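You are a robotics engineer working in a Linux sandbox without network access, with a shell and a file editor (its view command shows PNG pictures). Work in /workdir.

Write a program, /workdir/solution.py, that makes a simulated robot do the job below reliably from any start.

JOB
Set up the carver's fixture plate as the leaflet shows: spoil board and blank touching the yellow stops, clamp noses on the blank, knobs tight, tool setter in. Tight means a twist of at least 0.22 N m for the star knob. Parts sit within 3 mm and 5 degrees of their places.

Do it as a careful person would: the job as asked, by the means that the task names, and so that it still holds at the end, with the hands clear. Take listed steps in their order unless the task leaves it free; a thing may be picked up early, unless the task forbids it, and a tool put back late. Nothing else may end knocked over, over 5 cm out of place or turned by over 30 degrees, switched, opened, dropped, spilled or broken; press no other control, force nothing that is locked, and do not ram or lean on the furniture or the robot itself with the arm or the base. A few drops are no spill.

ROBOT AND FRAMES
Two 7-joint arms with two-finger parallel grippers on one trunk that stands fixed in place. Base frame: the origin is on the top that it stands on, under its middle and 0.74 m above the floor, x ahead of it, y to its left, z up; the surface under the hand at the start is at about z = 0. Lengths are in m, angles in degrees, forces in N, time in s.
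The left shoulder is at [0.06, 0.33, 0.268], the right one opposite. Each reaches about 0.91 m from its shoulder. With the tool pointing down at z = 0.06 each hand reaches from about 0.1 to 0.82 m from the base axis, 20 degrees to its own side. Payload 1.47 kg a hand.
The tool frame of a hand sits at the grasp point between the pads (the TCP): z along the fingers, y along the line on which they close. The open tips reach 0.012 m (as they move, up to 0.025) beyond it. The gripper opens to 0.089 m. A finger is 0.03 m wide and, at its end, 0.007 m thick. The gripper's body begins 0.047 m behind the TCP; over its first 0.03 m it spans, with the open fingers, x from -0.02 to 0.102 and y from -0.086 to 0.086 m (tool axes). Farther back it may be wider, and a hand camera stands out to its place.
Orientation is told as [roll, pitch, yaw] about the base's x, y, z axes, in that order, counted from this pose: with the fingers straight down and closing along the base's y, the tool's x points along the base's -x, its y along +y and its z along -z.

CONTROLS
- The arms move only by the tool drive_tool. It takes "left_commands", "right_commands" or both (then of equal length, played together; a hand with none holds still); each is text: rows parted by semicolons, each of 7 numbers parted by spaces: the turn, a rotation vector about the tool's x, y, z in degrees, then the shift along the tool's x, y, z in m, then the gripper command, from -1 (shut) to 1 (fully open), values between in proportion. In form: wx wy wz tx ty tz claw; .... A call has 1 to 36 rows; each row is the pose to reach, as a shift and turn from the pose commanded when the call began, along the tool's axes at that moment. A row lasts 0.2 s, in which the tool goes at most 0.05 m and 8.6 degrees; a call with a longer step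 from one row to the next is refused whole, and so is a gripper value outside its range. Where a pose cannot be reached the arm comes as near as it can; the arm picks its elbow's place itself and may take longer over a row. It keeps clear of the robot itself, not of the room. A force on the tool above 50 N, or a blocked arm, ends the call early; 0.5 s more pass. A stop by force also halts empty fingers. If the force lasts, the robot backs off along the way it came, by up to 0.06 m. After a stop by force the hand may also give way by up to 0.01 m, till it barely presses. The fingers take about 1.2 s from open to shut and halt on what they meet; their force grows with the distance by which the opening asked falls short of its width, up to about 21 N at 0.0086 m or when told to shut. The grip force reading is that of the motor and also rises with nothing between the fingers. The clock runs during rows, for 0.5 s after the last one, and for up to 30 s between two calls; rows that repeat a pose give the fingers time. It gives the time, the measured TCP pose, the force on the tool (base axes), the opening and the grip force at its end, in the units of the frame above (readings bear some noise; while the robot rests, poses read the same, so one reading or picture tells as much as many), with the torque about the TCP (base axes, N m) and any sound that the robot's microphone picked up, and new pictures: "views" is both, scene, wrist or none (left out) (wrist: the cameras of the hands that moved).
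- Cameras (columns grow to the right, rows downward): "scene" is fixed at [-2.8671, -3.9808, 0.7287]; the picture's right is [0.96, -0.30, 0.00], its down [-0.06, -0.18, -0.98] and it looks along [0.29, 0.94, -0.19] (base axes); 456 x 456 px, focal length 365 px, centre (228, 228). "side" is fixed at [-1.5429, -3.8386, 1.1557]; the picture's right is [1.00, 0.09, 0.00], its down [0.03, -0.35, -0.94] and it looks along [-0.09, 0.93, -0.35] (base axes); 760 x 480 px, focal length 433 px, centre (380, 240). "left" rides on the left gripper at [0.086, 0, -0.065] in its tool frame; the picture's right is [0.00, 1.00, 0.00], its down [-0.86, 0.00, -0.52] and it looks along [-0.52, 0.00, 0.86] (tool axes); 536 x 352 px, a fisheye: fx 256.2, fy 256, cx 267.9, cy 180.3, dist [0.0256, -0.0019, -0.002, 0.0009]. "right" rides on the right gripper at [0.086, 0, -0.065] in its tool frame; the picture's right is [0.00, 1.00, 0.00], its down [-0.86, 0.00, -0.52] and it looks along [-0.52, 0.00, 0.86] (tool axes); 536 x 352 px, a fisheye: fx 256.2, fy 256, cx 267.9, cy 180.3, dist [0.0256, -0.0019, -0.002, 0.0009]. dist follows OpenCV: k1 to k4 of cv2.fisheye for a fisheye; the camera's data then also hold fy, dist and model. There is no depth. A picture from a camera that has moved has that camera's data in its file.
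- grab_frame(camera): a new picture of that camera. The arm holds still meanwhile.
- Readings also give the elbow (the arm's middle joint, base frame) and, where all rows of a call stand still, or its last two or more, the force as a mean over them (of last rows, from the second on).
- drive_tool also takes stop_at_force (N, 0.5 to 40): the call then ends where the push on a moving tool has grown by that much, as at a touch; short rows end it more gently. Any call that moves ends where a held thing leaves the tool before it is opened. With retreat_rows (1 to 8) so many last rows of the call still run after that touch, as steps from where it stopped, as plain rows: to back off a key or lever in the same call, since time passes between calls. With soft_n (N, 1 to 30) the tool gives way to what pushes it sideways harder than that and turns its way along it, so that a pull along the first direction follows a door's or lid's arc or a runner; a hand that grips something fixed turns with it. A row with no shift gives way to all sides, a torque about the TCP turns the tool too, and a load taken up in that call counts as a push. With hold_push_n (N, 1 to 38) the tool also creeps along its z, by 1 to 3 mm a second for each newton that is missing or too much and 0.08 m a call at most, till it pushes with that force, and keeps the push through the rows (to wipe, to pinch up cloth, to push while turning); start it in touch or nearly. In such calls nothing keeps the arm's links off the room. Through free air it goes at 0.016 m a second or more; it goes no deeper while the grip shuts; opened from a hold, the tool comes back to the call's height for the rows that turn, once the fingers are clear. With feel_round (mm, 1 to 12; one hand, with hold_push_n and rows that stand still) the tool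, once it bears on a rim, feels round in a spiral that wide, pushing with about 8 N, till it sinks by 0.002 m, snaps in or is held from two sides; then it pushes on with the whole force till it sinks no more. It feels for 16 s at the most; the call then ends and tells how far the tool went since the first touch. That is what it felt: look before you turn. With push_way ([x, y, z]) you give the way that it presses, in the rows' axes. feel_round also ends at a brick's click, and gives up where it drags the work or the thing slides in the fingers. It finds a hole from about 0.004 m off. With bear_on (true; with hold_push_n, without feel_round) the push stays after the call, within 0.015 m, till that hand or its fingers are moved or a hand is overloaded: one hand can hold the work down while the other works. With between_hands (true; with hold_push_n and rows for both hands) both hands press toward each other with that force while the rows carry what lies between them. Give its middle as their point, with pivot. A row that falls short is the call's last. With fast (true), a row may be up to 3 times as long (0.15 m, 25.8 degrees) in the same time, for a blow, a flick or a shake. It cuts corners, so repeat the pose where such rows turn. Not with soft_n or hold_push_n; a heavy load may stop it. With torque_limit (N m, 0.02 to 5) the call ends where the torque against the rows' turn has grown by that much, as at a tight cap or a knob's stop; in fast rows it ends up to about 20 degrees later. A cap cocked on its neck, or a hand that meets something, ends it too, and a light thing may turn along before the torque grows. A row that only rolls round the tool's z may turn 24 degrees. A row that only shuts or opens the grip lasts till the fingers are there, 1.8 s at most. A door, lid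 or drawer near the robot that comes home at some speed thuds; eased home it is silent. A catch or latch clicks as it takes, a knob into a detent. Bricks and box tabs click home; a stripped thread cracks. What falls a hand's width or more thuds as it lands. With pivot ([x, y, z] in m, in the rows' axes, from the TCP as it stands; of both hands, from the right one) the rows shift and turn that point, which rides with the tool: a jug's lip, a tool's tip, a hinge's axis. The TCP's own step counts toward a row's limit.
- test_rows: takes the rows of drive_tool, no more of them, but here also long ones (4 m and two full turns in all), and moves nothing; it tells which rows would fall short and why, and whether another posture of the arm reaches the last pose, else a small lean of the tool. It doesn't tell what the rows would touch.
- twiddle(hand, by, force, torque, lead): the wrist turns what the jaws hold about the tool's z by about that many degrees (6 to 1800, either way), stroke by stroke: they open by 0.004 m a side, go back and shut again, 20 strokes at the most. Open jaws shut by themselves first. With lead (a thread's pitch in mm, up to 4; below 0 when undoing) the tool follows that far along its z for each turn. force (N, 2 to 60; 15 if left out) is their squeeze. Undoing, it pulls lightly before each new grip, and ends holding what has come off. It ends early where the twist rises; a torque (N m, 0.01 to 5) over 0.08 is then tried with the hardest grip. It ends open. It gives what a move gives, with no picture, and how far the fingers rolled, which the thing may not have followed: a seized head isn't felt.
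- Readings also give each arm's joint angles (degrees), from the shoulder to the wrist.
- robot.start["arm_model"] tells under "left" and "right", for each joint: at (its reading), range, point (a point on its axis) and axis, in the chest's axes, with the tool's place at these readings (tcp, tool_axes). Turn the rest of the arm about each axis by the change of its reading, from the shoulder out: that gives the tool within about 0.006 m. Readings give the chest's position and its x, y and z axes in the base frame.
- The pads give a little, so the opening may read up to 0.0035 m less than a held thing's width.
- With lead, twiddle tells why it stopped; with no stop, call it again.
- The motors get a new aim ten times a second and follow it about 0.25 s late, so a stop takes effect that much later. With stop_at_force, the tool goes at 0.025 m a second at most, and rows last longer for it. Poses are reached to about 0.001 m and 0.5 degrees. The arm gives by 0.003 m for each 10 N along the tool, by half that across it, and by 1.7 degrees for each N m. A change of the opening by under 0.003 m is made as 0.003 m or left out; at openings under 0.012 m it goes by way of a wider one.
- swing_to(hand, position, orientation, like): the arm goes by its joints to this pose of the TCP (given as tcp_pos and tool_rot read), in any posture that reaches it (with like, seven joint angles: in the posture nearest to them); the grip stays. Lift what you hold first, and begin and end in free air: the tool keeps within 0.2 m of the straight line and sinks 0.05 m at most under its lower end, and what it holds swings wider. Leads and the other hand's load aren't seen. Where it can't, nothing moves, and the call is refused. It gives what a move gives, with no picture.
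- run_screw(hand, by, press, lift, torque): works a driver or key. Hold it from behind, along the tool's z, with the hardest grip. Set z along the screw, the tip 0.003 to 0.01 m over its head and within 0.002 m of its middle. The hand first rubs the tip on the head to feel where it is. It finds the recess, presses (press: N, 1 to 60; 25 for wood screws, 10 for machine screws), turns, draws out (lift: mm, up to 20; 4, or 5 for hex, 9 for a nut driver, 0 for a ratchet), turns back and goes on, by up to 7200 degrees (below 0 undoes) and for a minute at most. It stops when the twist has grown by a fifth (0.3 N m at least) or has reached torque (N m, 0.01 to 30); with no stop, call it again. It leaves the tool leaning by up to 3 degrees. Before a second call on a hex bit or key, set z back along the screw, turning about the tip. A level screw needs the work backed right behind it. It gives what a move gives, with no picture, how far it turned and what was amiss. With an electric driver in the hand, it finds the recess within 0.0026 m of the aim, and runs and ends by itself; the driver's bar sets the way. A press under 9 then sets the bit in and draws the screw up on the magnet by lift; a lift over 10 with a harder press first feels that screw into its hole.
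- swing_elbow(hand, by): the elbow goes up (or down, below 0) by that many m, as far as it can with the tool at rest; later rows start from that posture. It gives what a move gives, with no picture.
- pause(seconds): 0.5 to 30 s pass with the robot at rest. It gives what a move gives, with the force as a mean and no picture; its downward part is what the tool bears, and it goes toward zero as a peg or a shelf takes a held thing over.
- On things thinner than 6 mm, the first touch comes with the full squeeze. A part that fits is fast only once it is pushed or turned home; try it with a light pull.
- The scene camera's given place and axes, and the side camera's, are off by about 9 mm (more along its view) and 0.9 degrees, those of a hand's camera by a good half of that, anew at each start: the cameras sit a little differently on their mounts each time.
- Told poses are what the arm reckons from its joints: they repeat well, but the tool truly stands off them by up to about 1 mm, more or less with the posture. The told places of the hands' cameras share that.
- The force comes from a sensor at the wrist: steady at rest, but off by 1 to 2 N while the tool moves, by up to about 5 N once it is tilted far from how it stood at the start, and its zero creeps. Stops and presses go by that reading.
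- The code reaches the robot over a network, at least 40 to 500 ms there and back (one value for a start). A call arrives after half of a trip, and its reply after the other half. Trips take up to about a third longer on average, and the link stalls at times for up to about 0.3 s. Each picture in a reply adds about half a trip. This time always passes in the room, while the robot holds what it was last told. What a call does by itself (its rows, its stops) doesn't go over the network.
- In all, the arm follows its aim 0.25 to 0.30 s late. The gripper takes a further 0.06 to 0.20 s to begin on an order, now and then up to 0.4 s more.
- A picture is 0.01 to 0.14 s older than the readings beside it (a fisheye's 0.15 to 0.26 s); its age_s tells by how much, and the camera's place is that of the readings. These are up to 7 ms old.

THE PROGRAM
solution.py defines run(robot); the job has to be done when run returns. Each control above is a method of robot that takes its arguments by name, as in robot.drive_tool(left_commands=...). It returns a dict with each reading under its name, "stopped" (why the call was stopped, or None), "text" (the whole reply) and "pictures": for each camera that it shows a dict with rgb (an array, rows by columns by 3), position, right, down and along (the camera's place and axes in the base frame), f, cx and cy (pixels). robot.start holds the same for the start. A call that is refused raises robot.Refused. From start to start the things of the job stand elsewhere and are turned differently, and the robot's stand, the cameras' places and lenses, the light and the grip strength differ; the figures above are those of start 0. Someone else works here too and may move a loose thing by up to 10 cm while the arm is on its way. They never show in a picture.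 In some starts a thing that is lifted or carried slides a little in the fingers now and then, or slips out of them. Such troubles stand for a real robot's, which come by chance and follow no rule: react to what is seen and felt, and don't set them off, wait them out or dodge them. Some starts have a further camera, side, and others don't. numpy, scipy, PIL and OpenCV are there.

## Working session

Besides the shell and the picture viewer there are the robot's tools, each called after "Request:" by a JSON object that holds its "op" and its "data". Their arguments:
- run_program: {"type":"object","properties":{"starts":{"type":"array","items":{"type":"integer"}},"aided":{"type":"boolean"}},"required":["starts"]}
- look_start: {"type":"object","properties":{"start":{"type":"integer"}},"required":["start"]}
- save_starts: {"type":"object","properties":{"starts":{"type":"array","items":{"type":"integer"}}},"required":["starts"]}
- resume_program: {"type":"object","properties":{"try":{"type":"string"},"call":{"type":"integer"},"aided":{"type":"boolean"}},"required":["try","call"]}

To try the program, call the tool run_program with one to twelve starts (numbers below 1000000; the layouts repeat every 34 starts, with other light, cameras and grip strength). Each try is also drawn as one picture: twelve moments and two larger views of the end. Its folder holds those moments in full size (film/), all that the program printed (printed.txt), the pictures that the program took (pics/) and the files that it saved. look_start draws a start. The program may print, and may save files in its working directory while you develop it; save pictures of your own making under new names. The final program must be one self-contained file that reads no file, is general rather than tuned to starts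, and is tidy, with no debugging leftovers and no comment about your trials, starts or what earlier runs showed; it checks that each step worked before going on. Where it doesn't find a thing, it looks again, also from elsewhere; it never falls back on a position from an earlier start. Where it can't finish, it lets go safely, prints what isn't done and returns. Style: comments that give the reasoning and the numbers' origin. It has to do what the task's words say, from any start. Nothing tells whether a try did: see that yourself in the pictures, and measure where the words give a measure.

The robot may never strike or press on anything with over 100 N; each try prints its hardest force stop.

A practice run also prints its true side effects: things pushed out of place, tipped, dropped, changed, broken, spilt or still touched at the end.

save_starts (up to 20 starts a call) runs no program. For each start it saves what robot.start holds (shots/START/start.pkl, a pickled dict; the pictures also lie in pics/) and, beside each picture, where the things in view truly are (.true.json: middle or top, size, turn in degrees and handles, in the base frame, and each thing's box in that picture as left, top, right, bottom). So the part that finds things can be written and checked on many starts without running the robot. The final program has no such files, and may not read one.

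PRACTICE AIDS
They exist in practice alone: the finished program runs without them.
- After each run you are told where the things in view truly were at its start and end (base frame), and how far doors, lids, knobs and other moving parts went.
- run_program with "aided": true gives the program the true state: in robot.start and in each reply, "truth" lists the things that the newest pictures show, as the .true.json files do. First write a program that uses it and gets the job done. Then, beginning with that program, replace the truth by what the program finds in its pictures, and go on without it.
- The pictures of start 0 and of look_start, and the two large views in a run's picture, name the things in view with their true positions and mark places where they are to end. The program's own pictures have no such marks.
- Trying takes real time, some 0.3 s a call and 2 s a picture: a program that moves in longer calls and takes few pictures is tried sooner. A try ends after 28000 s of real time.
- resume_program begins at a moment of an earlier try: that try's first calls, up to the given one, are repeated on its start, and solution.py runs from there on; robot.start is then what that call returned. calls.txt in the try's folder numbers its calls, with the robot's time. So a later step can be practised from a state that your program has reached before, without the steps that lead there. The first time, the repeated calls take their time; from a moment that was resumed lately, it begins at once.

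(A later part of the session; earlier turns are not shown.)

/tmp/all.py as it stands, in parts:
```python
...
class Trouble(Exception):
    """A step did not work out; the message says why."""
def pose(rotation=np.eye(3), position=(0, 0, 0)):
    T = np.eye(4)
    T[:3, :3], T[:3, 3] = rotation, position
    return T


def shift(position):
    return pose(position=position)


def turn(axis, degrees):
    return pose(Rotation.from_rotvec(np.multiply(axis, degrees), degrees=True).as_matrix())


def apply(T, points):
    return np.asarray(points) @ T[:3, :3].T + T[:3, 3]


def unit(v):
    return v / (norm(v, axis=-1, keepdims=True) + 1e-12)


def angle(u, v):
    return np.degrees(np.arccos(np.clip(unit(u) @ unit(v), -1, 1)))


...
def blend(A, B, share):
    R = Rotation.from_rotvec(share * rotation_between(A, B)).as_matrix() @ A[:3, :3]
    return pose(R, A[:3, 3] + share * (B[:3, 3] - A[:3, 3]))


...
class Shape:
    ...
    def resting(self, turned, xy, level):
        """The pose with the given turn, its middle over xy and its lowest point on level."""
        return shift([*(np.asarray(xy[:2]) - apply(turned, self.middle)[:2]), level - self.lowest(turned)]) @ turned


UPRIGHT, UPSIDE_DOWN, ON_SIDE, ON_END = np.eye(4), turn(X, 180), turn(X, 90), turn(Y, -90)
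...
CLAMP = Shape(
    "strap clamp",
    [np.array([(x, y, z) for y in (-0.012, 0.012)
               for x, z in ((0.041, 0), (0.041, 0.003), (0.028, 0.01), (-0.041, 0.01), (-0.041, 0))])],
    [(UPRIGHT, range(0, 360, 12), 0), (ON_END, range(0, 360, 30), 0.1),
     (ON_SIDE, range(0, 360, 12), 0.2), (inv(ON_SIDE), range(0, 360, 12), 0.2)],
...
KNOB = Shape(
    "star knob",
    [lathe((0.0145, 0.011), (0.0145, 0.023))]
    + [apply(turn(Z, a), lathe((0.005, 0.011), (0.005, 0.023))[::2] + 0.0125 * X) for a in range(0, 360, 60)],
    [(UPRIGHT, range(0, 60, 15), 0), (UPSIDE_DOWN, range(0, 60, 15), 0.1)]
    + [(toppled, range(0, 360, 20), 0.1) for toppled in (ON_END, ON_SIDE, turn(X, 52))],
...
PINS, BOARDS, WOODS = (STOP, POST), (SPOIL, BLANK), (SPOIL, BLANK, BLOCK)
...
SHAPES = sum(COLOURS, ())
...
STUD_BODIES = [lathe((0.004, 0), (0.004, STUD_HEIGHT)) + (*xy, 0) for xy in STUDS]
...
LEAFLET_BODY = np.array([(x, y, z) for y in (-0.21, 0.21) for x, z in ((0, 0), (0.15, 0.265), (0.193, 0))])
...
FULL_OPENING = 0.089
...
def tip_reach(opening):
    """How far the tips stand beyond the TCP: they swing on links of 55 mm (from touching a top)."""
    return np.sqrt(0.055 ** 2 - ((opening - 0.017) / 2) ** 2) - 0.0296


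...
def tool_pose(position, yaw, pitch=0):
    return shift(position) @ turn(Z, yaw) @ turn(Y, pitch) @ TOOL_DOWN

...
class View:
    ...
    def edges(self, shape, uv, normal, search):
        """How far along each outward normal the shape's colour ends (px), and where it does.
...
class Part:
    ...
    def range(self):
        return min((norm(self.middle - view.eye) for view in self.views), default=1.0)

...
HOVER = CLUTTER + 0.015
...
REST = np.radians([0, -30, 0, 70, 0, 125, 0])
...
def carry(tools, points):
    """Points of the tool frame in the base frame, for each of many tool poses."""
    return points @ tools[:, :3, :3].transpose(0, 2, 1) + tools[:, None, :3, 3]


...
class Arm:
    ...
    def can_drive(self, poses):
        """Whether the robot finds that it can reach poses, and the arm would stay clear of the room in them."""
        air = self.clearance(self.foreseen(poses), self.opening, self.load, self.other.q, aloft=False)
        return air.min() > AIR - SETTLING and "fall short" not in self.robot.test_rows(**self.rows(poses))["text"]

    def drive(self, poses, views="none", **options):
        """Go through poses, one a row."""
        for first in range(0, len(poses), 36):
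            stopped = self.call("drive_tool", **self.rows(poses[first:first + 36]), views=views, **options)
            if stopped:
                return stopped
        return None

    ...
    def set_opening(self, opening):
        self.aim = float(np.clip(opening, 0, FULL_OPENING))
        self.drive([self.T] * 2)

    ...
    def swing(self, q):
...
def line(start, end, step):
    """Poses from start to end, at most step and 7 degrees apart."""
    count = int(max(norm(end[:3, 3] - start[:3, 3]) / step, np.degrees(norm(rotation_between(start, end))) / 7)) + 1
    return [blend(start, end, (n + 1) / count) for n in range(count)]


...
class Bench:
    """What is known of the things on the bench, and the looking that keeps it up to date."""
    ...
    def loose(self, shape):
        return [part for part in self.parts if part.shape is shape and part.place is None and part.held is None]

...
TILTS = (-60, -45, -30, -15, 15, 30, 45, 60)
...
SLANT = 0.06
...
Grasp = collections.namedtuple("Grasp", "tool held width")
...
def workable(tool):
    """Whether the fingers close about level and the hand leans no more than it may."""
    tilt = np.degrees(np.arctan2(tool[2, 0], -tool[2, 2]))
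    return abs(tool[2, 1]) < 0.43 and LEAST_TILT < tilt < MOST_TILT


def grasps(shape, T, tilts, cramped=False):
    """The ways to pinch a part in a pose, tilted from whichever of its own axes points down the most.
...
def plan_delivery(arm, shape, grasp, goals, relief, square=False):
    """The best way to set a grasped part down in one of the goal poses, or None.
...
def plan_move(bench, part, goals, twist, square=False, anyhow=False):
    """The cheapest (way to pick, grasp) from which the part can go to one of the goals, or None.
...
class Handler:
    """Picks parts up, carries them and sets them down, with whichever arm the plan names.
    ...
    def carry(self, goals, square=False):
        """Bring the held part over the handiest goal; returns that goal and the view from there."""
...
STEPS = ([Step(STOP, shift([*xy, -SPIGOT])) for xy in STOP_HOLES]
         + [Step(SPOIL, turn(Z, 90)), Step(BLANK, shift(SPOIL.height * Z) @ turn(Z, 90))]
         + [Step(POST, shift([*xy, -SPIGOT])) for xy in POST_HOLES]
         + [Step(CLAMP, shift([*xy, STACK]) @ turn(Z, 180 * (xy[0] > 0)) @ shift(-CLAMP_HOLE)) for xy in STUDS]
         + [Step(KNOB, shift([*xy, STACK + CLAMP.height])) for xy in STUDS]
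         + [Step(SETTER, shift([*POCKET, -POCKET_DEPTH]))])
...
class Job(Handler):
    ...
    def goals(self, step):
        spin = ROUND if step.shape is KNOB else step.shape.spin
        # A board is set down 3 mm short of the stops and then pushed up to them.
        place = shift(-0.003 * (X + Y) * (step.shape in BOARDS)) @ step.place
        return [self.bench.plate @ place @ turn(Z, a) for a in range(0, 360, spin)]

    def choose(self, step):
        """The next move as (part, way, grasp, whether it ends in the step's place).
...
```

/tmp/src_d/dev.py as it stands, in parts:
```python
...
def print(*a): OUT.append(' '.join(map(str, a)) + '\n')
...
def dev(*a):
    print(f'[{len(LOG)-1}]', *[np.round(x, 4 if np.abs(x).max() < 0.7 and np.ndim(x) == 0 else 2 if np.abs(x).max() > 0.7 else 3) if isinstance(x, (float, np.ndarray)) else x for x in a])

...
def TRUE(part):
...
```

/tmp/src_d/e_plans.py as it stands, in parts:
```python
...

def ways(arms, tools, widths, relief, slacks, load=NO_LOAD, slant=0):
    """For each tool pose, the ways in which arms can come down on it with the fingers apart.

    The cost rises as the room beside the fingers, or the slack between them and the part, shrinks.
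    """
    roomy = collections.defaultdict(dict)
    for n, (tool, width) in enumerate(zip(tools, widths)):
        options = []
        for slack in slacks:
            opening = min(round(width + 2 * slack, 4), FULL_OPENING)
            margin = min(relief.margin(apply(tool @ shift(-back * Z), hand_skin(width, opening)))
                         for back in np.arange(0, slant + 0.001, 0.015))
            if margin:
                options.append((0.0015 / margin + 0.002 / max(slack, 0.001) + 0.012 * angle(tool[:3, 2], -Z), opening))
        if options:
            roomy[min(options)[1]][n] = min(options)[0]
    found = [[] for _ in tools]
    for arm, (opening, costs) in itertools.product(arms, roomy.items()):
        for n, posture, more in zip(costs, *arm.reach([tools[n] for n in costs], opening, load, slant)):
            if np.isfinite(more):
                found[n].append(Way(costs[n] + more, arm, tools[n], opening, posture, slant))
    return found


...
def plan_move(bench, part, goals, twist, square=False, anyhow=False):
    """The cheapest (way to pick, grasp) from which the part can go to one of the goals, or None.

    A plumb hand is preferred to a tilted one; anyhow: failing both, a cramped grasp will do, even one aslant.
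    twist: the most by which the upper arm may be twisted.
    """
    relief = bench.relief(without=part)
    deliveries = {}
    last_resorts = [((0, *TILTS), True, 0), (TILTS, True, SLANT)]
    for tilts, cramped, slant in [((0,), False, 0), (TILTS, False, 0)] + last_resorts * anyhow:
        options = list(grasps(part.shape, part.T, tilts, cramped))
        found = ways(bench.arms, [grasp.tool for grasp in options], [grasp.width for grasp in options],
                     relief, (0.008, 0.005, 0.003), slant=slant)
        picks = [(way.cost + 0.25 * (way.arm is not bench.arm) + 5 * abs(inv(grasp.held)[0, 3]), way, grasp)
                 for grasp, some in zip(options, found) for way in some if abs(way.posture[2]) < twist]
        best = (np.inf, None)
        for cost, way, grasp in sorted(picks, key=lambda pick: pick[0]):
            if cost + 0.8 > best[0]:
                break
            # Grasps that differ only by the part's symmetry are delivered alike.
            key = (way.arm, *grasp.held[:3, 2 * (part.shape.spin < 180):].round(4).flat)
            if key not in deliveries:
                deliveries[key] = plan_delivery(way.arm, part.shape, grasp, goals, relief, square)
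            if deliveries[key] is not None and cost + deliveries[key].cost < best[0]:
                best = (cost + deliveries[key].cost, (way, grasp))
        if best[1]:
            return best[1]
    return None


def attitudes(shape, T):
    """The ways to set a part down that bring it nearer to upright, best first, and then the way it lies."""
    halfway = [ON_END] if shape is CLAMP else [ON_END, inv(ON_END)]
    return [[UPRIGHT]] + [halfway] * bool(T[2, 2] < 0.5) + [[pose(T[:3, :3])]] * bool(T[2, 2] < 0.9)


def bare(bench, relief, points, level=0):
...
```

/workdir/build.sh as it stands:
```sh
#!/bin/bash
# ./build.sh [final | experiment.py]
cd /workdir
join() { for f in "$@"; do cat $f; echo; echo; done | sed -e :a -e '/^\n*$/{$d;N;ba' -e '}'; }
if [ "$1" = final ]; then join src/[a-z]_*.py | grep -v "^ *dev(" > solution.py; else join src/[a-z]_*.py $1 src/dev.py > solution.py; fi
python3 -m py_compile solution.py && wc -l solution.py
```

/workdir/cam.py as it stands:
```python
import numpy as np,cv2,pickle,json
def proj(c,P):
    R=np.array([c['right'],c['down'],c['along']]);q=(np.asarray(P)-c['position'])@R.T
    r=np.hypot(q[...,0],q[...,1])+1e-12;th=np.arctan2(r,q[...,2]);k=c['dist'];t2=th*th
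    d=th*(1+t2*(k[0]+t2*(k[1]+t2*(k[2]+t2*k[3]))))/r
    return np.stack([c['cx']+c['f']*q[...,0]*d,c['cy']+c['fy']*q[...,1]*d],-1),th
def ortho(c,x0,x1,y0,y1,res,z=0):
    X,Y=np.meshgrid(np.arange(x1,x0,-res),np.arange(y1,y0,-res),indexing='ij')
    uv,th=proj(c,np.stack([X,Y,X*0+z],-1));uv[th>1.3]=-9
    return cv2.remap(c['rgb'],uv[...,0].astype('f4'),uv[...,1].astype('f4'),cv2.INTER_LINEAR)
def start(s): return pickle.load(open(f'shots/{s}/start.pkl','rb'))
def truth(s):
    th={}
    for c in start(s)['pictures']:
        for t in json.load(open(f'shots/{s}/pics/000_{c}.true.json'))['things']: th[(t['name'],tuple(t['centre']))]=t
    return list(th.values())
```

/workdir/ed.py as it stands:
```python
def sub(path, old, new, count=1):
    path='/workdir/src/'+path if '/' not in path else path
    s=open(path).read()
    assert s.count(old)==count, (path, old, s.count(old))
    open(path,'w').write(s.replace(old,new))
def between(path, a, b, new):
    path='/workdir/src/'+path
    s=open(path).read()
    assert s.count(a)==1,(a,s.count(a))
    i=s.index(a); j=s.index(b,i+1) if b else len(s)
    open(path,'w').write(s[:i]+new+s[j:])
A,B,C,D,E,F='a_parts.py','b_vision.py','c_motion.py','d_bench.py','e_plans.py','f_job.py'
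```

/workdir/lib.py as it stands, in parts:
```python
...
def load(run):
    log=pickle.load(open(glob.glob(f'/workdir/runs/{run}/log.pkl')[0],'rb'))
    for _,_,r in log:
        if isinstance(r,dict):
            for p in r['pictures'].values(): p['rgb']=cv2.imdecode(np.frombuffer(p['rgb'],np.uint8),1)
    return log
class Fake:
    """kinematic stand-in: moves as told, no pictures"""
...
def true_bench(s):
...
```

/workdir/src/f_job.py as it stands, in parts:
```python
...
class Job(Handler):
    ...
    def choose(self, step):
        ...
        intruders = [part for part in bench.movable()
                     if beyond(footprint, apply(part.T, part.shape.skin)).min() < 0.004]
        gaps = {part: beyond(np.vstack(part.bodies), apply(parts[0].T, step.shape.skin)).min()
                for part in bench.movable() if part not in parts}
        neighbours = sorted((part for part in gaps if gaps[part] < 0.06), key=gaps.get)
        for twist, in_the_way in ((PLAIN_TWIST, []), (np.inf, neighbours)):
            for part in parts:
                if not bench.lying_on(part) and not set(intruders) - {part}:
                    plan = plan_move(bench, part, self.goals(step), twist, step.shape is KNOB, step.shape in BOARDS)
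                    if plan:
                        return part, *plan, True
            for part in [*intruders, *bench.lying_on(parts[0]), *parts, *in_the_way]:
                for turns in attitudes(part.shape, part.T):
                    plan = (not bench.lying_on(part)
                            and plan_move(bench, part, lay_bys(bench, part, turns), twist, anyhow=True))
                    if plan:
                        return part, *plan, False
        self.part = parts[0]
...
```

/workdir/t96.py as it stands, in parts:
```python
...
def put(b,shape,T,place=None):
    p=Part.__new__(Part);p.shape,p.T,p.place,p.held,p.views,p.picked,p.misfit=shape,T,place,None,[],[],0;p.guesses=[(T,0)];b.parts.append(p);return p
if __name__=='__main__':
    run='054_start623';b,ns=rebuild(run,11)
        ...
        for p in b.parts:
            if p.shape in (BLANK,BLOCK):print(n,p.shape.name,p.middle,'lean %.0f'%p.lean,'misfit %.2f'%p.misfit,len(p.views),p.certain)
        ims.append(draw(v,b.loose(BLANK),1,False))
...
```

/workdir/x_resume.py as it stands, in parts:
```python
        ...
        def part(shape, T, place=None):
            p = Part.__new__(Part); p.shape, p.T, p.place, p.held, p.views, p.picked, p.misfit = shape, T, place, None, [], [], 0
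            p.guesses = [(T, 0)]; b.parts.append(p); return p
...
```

```bash
cd /workdir && export OMP_NUM_THREADS=1 && cat > t98.py <<'EOF'
# landings of parts that slip out on their way: python3 t98.py first last steps(comma) -> cases/drop_*.pkl
from dry import *
import mujoco
from t96 import put
BENCHES={}
def base(s):
    if s not in BENCHES:
        b=true_bench(s);BENCHES[s]=(b.plate,dict(vars(b.room)),[(p.shape.name,p.T,None) for p in b.parts])
    return BENCHES[s]
BY={s.name:s for s in SHAPES}
def settle(plate,room,parts,speed=None,moving=None,t=1.5):
    assets,bodies=[],[]
    def geom(c):
        assets.append(f'<mesh name="m{len(assets)}" vertex="{" ".join(map(str,np.ravel(c).round(5)))}"/>')
        return f'<geom type="mesh" mesh="m{len(assets)-1}"/>'
    def at(T):return f'pos="{" ".join(map(str,T[:3,3]))}" quat="{" ".join(map(str,np.roll(Rotation.from_matrix(T[:3,:3]).as_quat(),1)))}"'
    bodies.append(f'<body {at(plate)}><geom type="box" size=".11 .145 .009" pos="0 0 -.009"/>'+''.join(geom(c) for c in STUD_BODIES)+'</body>')
    bodies.append(f'<body {at(room["leaflet"])}>{geom(LEAFLET_BODY)}</body>')
    free=[]
    for k,(name,T,place) in enumerate(parts):
        sh=BY[name];cs=list(sh.pieces)+[c for c,_ in sh.marks if np.ptp(c[:,2])>0]
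        g=f'<geom type="box" size="{" ".join(map(str,np.ptp(cs[0],axis=0)/2))}" pos="0 0 {sh.height/2}"/>' if sh in WOODS else ''.join(map(geom,cs))
        bodies.append(f'<body name="b{k}" {at(T)}>'+'<freejoint/>'*(place is None)+g+'</body>')
        if place is None:free.append(k)
    m=mujoco.MjModel.from_xml_string(f'''<mujoco><option timestep=".001" cone="elliptic"/><default><geom condim="6" friction=".5 .002 .0003" solref=".004 1" density="800"/></default>
    <asset>{"".join(assets)}</asset><worldbody><geom type="plane" size="2 2 1"/><geom type="plane" size="2 2 1" pos="0 {room["left"]+.005} 0" zaxis="0 -1 0"/>
    <geom type="plane" size="2 2 1" pos="{room["front"]+.005} 0 0" zaxis="-1 0 0"/>{"".join(bodies)}</worldbody></mujoco>''')
    d=mujoco.MjData(m)
    if moving is not None:d.qvel[6*free.index(moving):][:6]=speed
    mujoco.mj_step(m,d,int(t*1000))
    return [(n,pose(d.body(f'b{k}').xmat.reshape(3,3).copy(),d.body(f'b{k}').xpos.copy()) if place is None else T,place) for k,(n,T,place) in enumerate(parts)]
def case(seed,steps):
    rng=np.random.default_rng(seed);s=seed%34;plate,room,parts=base(s);parts=list(parts);n=int(rng.choice(steps))
    for st in STEPS[:n]:
        ks=[k for k,p in enumerate(parts) if p[0]==st.shape.name and p[2] is None]
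        if ks:parts.pop(ks[0])
        parts.append((st.shape.name,plate@st.place,st.place))
    st=STEPS[n];ks=[k for k,p in enumerate(parts) if p[0]==st.shape.name and p[2] is None]
    if not ks:return None
    k=ks[0];T0=st.shape.resting(turn(Z,np.degrees(np.arctan2(parts[k][1][1,1],parts[k][1][0,1]))-90),parts[k][1][:3,3],0);goal=plate@st.place
    if st.shape in BOARDS and rng.random()<.5:goal=goal@turn(Z,180)
    f=rng.uniform(.1,1.1);T=blend(T0,goal,min(f,1));T[2,3]=HOVER+rng.uniform(0,.04)*(f<1);T[:2,3]+=rng.normal(0,.015,2)*(f<1)
    T=T@turn(Y,rng.normal(0,8))
    speed=np.r_[unit((goal-T0)[:3,3]*(1,1,0))*rng.uniform(0,.25)*(f<1),rng.normal(0,.7,3)]
    parts[k]=(st.shape.name,T,None)
    return dict(seed=seed,layout=s,n=n,k=k,plate=plate,room=room,parts=settle(plate,room,parts,speed,k))
if __name__=='__main__':
    steps=list(map(int,sys.argv[3].split(',')))
    cs=[c for seed in range(int(sys.argv[1]),int(sys.argv[2])) if (c:=case(seed,steps))]
    pickle.dump(cs,open(f'cases/{sys.argv[4]}.pkl','wb'))
    print(len(cs),np.histogram([angle(c['parts'][c['k']][1][:3,2],Z) for c in cs],[0,3,10,20,30,45,70,110,135,150,170,181])[0])
EOF
cat > t99.py <<'EOF'
# can the planner deal with the landings? python3 t99.py name [seeds]
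from t98 import *
import cam
STARTS={}
def job_of(c):
    if c['layout'] not in STARTS:STARTS[c['layout']]=cam.start(c['layout'])
    b=Bench(Fake(STARTS[c['layout']]));b.plate=c['plate'];vars(b.room).update(c['room'])
    for a in b.arms:a.swing(REST)
    j=Job.__new__(Job);j.bench=b;j.grasp=None;j.fitted=[None]*len(STEPS)
    ps=[put(b,BY[n],T,pl) for n,T,pl in c['parts']];j.part=p=ps[c['k']]
    sh=p.shape
    if sh in BOARDS and p.T[2,2]<0:p.T=p.T@sh.reversed
    # only the fallen one counts
    for q in b.loose(sh):
        if q is not p:q.shape=copy.copy(sh)
    return j,p
class Slid(Exception):pass
def _slide(s,*a):raise Slid(a)
if __name__=='__main__':
    Handler.slide=_slide
    cs=pickle.load(open(f'cases/{sys.argv[1]}.pkl','rb'));tally=collections.Counter()
    for c in cs:
        if sys.argv[2:] and str(c['seed']) not in sys.argv[2:]:continue
        j,p=job_of(c);t0=time.time()
        try:
            q,way,g,direct=j.choose(STEPS[c['n']]);r='direct' if direct else 'other' if q is not p else 'lay by'
        except Slid as e:r='slide'
        except Trouble as e:r='STUCK'
        tally[p.shape.name,r]+=1
        if r in('STUCK','slide') or sys.argv[2:]:print(r,c['seed'],p.shape.name,'at',apply(inv(c['plate']),p.middle).round(3),'x',p.T[:3,0].round(2),'y',p.T[:3,1].round(2),'lean %.0f'%p.lean,'%.0fs'%(time.time()-t0),flush=True)
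    print(sorted(tally.items()))
EOF
(time python3 t98.py 0 200 3,4 boards) 2>&1 | head -5 & (python3 t98.py 1000 1300 0,1,2,5,6,7,8,9,10,11,12,13,14 small) 2>&1 | tail -3; wait
```

```text
200 [45 36 53 29 17 10  1  1  1  4  3]

real	0m25.395s
user	0m24.906s
sys	0m0.157s
297 [ 62   2   7   6   5  25 146   0   1   6  37]
```

```bash
cd /workdir && export OMP_NUM_THREADS=1 && (timeout 560 python3 t99.py boards > /tmp/b0.txt 2>&1 &) ; timeout 560 python3 t99.py small > /tmp/s0.txt 2>&1; sleep 5; tail -45 /tmp/b0.txt | cut -c1-170; echo; tail -40 /tmp/s0.txt | cut -c1-400
```

```text
STUCK 2 blank at [0.019 0.034 0.041] x [ 0.03 -1.   -0.09] y [ 0.82 -0.03  0.57] lean 35 4s
STUCK 7 blank at [ 0.    -0.007  0.041] x [0.37 0.93 0.09] y [-0.77  0.25  0.59] lean 36 4s
STUCK 23 spoil board at [-0.176  0.094  0.005] x [-0.51  0.86 -0.  ] y [-0.62 -0.37  0.69] lean 44 3s
STUCK 42 spoil board at [-0.022 -0.027  0.026] x [ 0.07 -1.   -0.  ] y [ 0.55  0.04 -0.83] lean 56 4s
STUCK 48 spoil board at [-0.039  0.075  0.027] x [-0.96  0.26 -0.07] y [-0.25 -0.73  0.63] lean 39 4s
STUCK 52 blank at [0.015 0.158 0.004] x [ 1.    0.03 -0.02] y [-0.04  0.9  -0.44] lean 26 3s
STUCK 58 blank at [-0.016  0.191  0.004] x [-0.92 -0.39  0.  ] y [ 0.34 -0.8   0.49] lean 30 3s
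STUCK 62 spoil board at [-0.014  0.009  0.026] x [-0.31  0.95  0.  ] y [-0.52 -0.17  0.84] lean 57 4s
STUCK 69 spoil board at [0.017 0.006 0.025] x [0.15 0.99 0.01] y [-0.68  0.12 -0.72] lean 46 4s
STUCK 70 blank at [0.028 0.159 0.003] x [-1.  0. -0.] y [-0.01 -0.89  0.45] lean 27 3s
STUCK 83 blank at [-0.021  0.096  0.026] x [ 0.15 -0.99  0.07] y [0.85 0.16 0.5 ] lean 30 4s
STUCK 88 blank at [-0.009  0.059  0.032] x [-0.42  0.9  -0.12] y [-0.76 -0.42 -0.49] lean 30 4s
STUCK 101 spoil board at [0.017 0.025 0.024] x [-0.22 -0.98 -0.03] y [ 0.75 -0.19  0.64] lean 40 4s
STUCK 110 blank at [-0.011  0.038  0.035] x [-0.5   0.86  0.  ] y [-0.65 -0.38  0.66] lean 41 4s
STUCK 116 spoil board at [-0.005 -0.003  0.017] x [-0.16  0.99 -0.  ] y [-0.89 -0.15 -0.43] lean 25 3s
STUCK 119 spoil board at [-0.005  0.025  0.025] x [0.25 0.97 0.  ] y [-0.61  0.15  0.78] lean 51 4s
STUCK 121 spoil board at [-0.01   0.021  0.018] x [ 0.24 -0.97  0.  ] y [0.85 0.21 0.48] lean 29 4s
STUCK 140 blank at [-0.015  0.049  0.035] x [ 0.53  0.85 -0.  ] y [-0.64  0.4   0.66] lean 41 4s
STUCK 143 blank at [-0.016  0.119  0.024] x [ 0.99  0.15 -0.  ] y [-0.12  0.8  -0.58] lean 36 4s
STUCK 146 blank at [-0.019  0.112  0.026] x [ 0.02 -1.    0.07] y [0.83 0.06 0.56] lean 34 4s
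STUCK 158 spoil board at [-0.016 -0.006  0.025] x [ 0.19  0.98 -0.  ] y [-0.64  0.12  0.76] lean 50 4s
STUCK 162 blank at [-0.02   0.11   0.025] x [ 0.04 -1.    0.07] y [0.83 0.07 0.55] lean 34 4s
STUCK 176 spoil board at [-0.004 -0.003  0.016] x [ 0.1  -0.99  0.  ] y [0.91 0.09 0.41] lean 24 7s
STUCK 184 spoil board at [-0.009  0.02   0.018] x [-0.24  0.97 -0.  ] y [-0.85 -0.21 -0.49] lean 29 4s
STUCK 190 spoil board at [-0.002 -0.001  0.017] x [-0.11 -0.99 -0.  ] y [ 0.9  -0.1   0.43] lean 26 3s
STUCK 193 blank at [-0.018  0.053  0.027] x [-0.01 -1.   -0.01] y [ 0.84 -0.01  0.54] lean 33 4s
[(('blank', 'STUCK'), 13), (('blank', 'direct'), 97), (('blank', 'other'), 1), (('spoil board', 'STUCK'), 13), (('spoil board', 'direct'), 59), (('spoil board', 'lay by')

STUCK 1008 red heel post at [-0.045  0.028  0.021] x [ 1.    0.02 -0.  ] y [-0.02  1.    0.  ] lean 0 10s
slide 1022 star knob at [-0.05  -0.009  0.011] x [-0.8  0.6 -0. ] y [-0.6 -0.8 -0. ] lean 0 3s
STUCK 1026 strap clamp at [-0.06  -0.05   0.012] x [ 0.57 -0.82 -0.  ] y [ 0.  0. -1.] lean 90 27s
slide 1040 red heel post at [ 0.052 -0.018  0.011] x [ 0.06 -0.11  0.99] y [-0.5   0.86  0.13] lean 90 10s
STUCK 1041 star knob at [-0.044 -0.068  0.011] x [ 0.87 -0.49  0.  ] y [-0.49 -0.87 -0.  ] lean 180 34s
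slide 1075 star knob at [-0.064 -0.026  0.013] x [-0.2  -0.68 -0.71] y [ 0.9   0.16 -0.41] lean 55 4s
slide 1096 strap clamp at [-0.053  0.018  0.022] x [0.87 0.3  0.4 ] y [ 0.27 -0.95  0.12] lean 156 24s
slide 1108 star knob at [-0.013 -0.111  0.013] x [ 0.7   0.12 -0.71] y [-0.54  0.74 -0.41] lean 55 3s
slide 1111 star knob at [-0.053  0.022  0.013] x [ 0.69 -0.16  0.71] y [ 0.58  0.71 -0.41] lean 55 4s
slide 1126 red heel post at [ 0.182 -0.034 -0.007] x [-0.36  0.01  0.93] y [ 0.93 -0.04  0.36] lean 90 8s
slide 1137 star knob at [-0.049  0.024  0.014] x [ 0.86 -0.33 -0.38] y [ 0.11  0.86 -0.5 ] lean 39 4s
slide 1169 star knob at [-0.045  0.009  0.013] x [-0.96 -0.28  0.  ] y [ 0.16 -0.56  0.81] lean 55 4s
slide 1182 strap clamp at [ 0.123 -0.027 -0.013] x [ 0.01 -1.    0.  ] y [ 1.    0.01 -0.  ] lean 0 8s
slide 1208 star knob at [ 0.047 -0.024  0.013] x [ 0.69 -0.15 -0.71] y [0.57 0.72 0.4 ] lean 54 4s
slide 1216 red heel post at [0.054 0.023 0.011] x [0.26 0.28 0.92] y [ 0.63  0.67 -0.38] lean 90 9s
slide 1224 red heel post at [0.063 0.013 0.011] x [0.18 0.34 0.92] y [ 0.43  0.82 -0.38] lean 90 14s
slide 1225 red heel post at [-0.046 -0.005  0.011] x [0.94 0.31 0.13] y [ 0.12  0.04 -0.99] lean 90 8s
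slide 1230 red heel post at [-0.071  0.064  0.013] x [-0.07 -0.41 -0.91] y [ 0.93  0.3  -0.21] lean 69 9s
slide 1231 red heel post at [ 0.057 -0.028  0.011] x [0.13 0.78 0.61] y [ 0.1   0.6  -0.79] lean 90 8s
```

```bash
cd /workdir && export OMP_NUM_THREADS=1 && cat > e_x.py <<'EOF'
from ed import *
sub(E,'''def ways(arms, tools''','''def edge_grasps(shape, T, roll):
    """The ways to pinch a board that leans on a long side, by a hand that leans so much less than it does.

    The pads then hold it by two opposite edges, and the tips pass 4 mm below the lower one.
    """
    for (_, _, point, _), flip, tilt in itertools.product(shape.pinches, (0, 180), (0, 20)):
        hand = turn(X, -roll * np.sign(T[2, 1])) @ tool_pose((0, 0, 0), flip)
        corners = apply(inv(hand), shape.corners - point)
        width, depth = np.ptp(corners[:, 1]), abs(corners[corners[:, 1].argmax(), 2]) + 0.004
        hand = shift(point) @ hand @ turn(Y, tilt) @ shift((depth / np.cos(np.radians(tilt)) - tip_reach(width)) * Z)
        if workable(T @ hand):
            yield Grasp(T @ hand, inv(hand), width)


def ways(arms, tools''')
between(E,'''    A plumb hand is preferred to a tilted one; anyhow''','''        found = ways(bench.arms, [grasp.tool for grasp in options]''','''    A plumb hand is preferred to a tilted one; anyhow: failing both, a cramped grasp will do, even one aslant
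    or by a board's edges. twist: the most by which the upper arm may be twisted.
    """
    shape, relief, deliveries = part.shape, bench.relief(without=part), {}
    plain = [(grasps(shape, part.T, tilts), 0) for tilts in ((0,), TILTS)]
    last_resorts = [(grasps(shape, part.T, (0, *TILTS), True), 0), (grasps(shape, part.T, TILTS, True), SLANT)]
    last_resorts += [(edge_grasps(shape, part.T, roll), 0) for roll in range(10, 60, 10) if shape in BOARDS]
    for options, slant in plain + last_resorts * anyhow:
        options = list(options)
''')
sub(E,'''grasp.held[:3, 2 * (part.shape.spin < 180):]''','''grasp.held[:3, 2 * (shape.spin < 180):]''')
sub(E,'''plan_delivery(way.arm, part.shape, grasp, goals, relief, square)''','''plan_delivery(way.arm, shape, grasp, goals, relief, square)''')
sub(E,'''    halfway = [ON_END] if shape is CLAMP else [ON_END, inv(ON_END)]
    return [[UPRIGHT]] + [halfway] * bool(T[2, 2] < 0.5) + [[pose(T[:3, :3])]] * bool(T[2, 2] < 0.9)''','''    halfway = [ON_END] if shape is CLAMP else [ON_END, inv(ON_END)]
    if shape in BOARDS:
        return [[UPRIGHT]] + [[pose(T[:3, :3])]] * bool(T[2, 2] < 0.99)
    return [[UPRIGHT]] + [halfway] * bool(T[2, 2] < 0.5) + [[pose(T[:3, :3])]] * bool(T[2, 2] < 0.9)''')
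EOF
python3 e_x.py && sed -i "s/print(r,c\['seed'\]/print(r,('roll %.0f hand %.0f w %.3f'%(np.degrees(np.arcsin(g.held[1,2])),np.degrees(np.arcsin(way.tool[2,1])),g.width)) if r=='lay by' else '',c['seed']/" t99.py && S=$(grep STUCK /tmp/b0.txt | grep -v "^\[" | cut -d' ' -f2 | tr '\n' ' ') && echo $S > /tmp/stuck.txt && python3 t99.py boards $S | cut -c1-170; tail -4 /tmp/s0.txt | cut -c1-900
```

```text
direct  2 blank at [0.019 0.034 0.041] x [ 0.03 -1.   -0.09] y [ 0.82 -0.03  0.57] lean 35 0s
lay by roll -20 hand 16 w 0.059 7 blank at [ 0.    -0.007  0.041] x [0.37 0.93 0.09] y [-0.77  0.25  0.59] lean 36 2s
lay by roll -30 hand 14 w 0.053 23 spoil board at [-0.176  0.094  0.005] x [-0.51  0.86 -0.  ] y [-0.62 -0.37  0.69] lean 44 2s
STUCK  42 spoil board at [-0.022 -0.027  0.026] x [ 0.07 -1.   -0.  ] y [ 0.55  0.04 -0.83] lean 56 4s
lay by roll -20 hand 19 w 0.056 48 spoil board at [-0.039  0.075  0.027] x [-0.96  0.26 -0.07] y [-0.25 -0.73  0.63] lean 39 1s
direct  52 blank at [0.015 0.158 0.004] x [ 1.    0.03 -0.02] y [-0.04  0.9  -0.44] lean 26 0s
direct  58 blank at [-0.016  0.191  0.004] x [-0.92 -0.39  0.  ] y [ 0.34 -0.8   0.49] lean 30 0s
STUCK  62 spoil board at [-0.014  0.009  0.026] x [-0.31  0.95  0.  ] y [-0.52 -0.17  0.84] lean 57 4s
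lay by roll 30 hand -16 w 0.053 69 spoil board at [0.017 0.006 0.025] x [0.15 0.99 0.01] y [-0.68  0.12 -0.72] lean 46 1s
direct  70 blank at [0.028 0.159 0.003] x [-1.  0. -0.] y [-0.01 -0.89  0.45] lean 27 0s
direct  83 blank at [-0.021  0.096  0.026] x [ 0.15 -0.99  0.07] y [0.85 0.16 0.5 ] lean 30 0s
direct  88 blank at [-0.009  0.059  0.032] x [-0.42  0.9  -0.12] y [-0.76 -0.42 -0.49] lean 30 0s
lay by roll 30 hand -10 w 0.053 101 spoil board at [0.017 0.025 0.024] x [-0.22 -0.98 -0.03] y [ 0.75 -0.19  0.64] lean 40 1s
lay by roll 20 hand -21 w 0.059 110 blank at [-0.011  0.038  0.035] x [-0.5   0.86  0.  ] y [-0.65 -0.38  0.66] lean 41 1s
lay by roll 10 hand -15 w 0.057 116 spoil board at [-0.005 -0.003  0.017] x [-0.16  0.99 -0.  ] y [-0.89 -0.15 -0.43] lean 25 1s
lay by roll -40 hand 11 w 0.049 119 spoil board at [-0.005  0.025  0.025] x [0.25 0.97 0.  ] y [-0.61  0.15  0.78] lean 51 1s
lay by roll 10 hand -19 w 0.057 121 spoil board at [-0.01   0.021  0.018] x [ 0.24 -0.97  0.  ] y [0.85 0.21 0.48] lean 29 1s
lay by roll -20 hand 21 w 0.059 140 blank at [-0.015  0.049  0.035] x [ 0.53  0.85 -0.  ] y [-0.64  0.4   0.66] lean 41 2s
lay by roll -20 hand 16 w 0.059 143 blank at [-0.016  0.119  0.024] x [ 0.99  0.15 -0.  ] y [-0.12  0.8  -0.58] lean 36 2s
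direct  146 blank at [-0.019  0.112  0.026] x [ 0.02 -1.    0.07] y [0.83 0.06 0.56] lean 34 0s
lay by roll -40 hand 10 w 0.049 158 spoil board at [-0.016 -0.006  0.025] x [ 0.19  0.98 -0.  ] y [-0.64  0.12  0.76] lean 50 1s
direct  162 blank at [-0.02   0.11   0.025] x [ 0.04 -1.    0.07] y [0.83 0.07 0.55] lean 34 0s
lay by roll 10 hand -14 w 0.057 176 spoil board at [-0.004 -0.003  0.016] x [ 0.1  -0.99  0.  ] y [0.91 0.09 0.41] lean 24 2s
lay by roll 10 hand -19 w 0.057 184 spoil board at [-0.009  0.02   0.018] x [-0.24  0.97 -0.  ] y [-0.85 -0.21 -0.49] lean 29 1s
lay by roll 10 hand -16 w 0.057 190 spoil board at [-0.002 -0.001  0.017] x [-0.11 -0.99 -0.  ] y [ 0.9  -0.1   0.43] lean 26 1s
direct  193 blank at [-0.018  0.053  0.027] x [-0.01 -1.   -0.01] y [ 0.84 -0.01  0.54] lean 33 0s
[(('blank', 'direct'), 9), (('blank', 'lay by'), 4), (('spoil board', 'STUCK'), 2), (('spoil board', 'lay by'), 11)]
slide 1224 red heel post at [0.063 0.013 0.011] x [0.18 0.34 0.92] y [ 0.43  0.82 -0.38] lean 90 14s
slide 1225 red heel post at [-0.046 -0.005  0.011] x [0.94 0.31 0.13] y [ 0.12  0.04 -0.99] lean 90 8s
slide 1230 red heel post at [-0.071  0.064  0.013] x [-0.07 -0.41 -0.91] y [ 0.93  0.3  -0.21] lean 69 9s
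slide 1231 red heel post at [ 0.057 -0.028  0.011] x [0.13 0.78 0.61] y [ 0.1   0.6  -0.79] lean 90 8s
```

```bash
cd /workdir && export OMP_NUM_THREADS=1 && cat > e_x.py <<'EOF'
from ed import *
sub(E,'''    last_resorts += [(edge_grasps(shape, part.T, roll), 0) for roll in range(10, 60, 10) if shape in BOARDS]
''','''    last_resorts += [(edge_grasps(shape, part.T, roll), 0) for roll in np.arange(10, part.lean, 10) if shape in BOARDS]
''')
sub(F,'''                    plan = plan_move(bench, part, self.goals(step), twist, step.shape is KNOB, step.shape in BOARDS)
''','''                    flat = step.shape in BOARDS and part.lean < 10
                    plan = plan_move(bench, part, self.goals(step), twist, square=step.shape is KNOB, anyhow=flat)
''')
EOF
python3 e_x.py && python3 t99.py boards $(cat /tmp/stuck.txt) | cut -c1-70 | grep -v "^lay by" ; cat > x_dropb.py <<'EOF'
DICE = np.random.default_rng()
DROPPED = collections.Counter()
del STEPS[5:]
_seat = Job.seat
def seat(self, n):
    part = self.part
    if part.shape in BOARDS and DROPPED[part.shape] < 3:
        DROPPED[part.shape] += 1
        self.carry(self.goals(STEPS[n]))
        arm = self.arm
        far = DICE.random() < 0.4
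        move = [DICE.normal(0, .02), DICE.uniform(.08, .2), 0] if far else [DICE.normal(0, .012), DICE.uniform(-.02, .06), 0]
        T = shift(move) @ arm.T @ turn(Z, DICE.uniform(-70, 70) if far else DICE.normal(0, 15))
        rows = line(arm.T, T, 0.03)
        if arm.can_drive(rows): arm.drive(rows)
        arm.set_opening(FULL_OPENING)
        arm.set_opening(0)
        print('TEST DROP', part.shape.name)
        raise Trouble('test drop')
    _seat(self, n)
Job.seat = seat
_pick = Handler.pick
def pick(self, part, way, grasp):
    dev('   to pick', part.shape.name, 'roll', round(np.degrees(np.arcsin(grasp.held[1, 2]))), 'width', grasp.width, TRUE(part))
    _pick(self, part, way, grasp)
Handler.pick = pick
EOF
./build.sh x_dropb.py
```

```text
2556 solution.pyTraceback (most recent call last):
  File "/workdir/t99.py", line 26, in <module>
    q,way,g,direct=j.choose(STEPS[c['n']]);r='direct' if direct else 'other' if q is not p else 'lay by'
                   ~~~~~~~~^^^^^^^^^^^^^^^
  File "/tmp/all.py", line 2259, in choose
    plan = plan_move(bench, part, self.goals(step), twist, square=step.shape is KNOB, anyhow=flat)
  File "/tmp/all.py", line 1828, in plan_move
    for options, slant in plain + last_resorts * anyhow:
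                                  ~~~~~~~~~~~~~^~~~~~~~
TypeError: can't multiply sequence by non-int of type 'numpy.bool'
```

```bash
cd /workdir && export OMP_NUM_THREADS=1 && cat > e_x.py <<'EOF'
from ed import *
sub(E,'plain + last_resorts * anyhow:','plain + last_resorts if anyhow else plain:')
EOF
python3 e_x.py && python3 t99.py boards $(cat /tmp/stuck.txt) | cut -c1-200 | grep -v "^lay by" ; ./build.sh x_dropb.py
```

```text
STUCK  42 spoil board at [-0.022 -0.027  0.026] x [ 0.07 -1.   -0.  ] y [ 0.55  0.04 -0.83] lean 56 4s
STUCK  62 spoil board at [-0.014  0.009  0.026] x [-0.31  0.95  0.  ] y [-0.52 -0.17  0.84] lean 57 4s
[(('blank', 'lay by'), 13), (('spoil board', 'STUCK'), 2), (('spoil board', 'lay by'), 11)]
2556 solution.py
```

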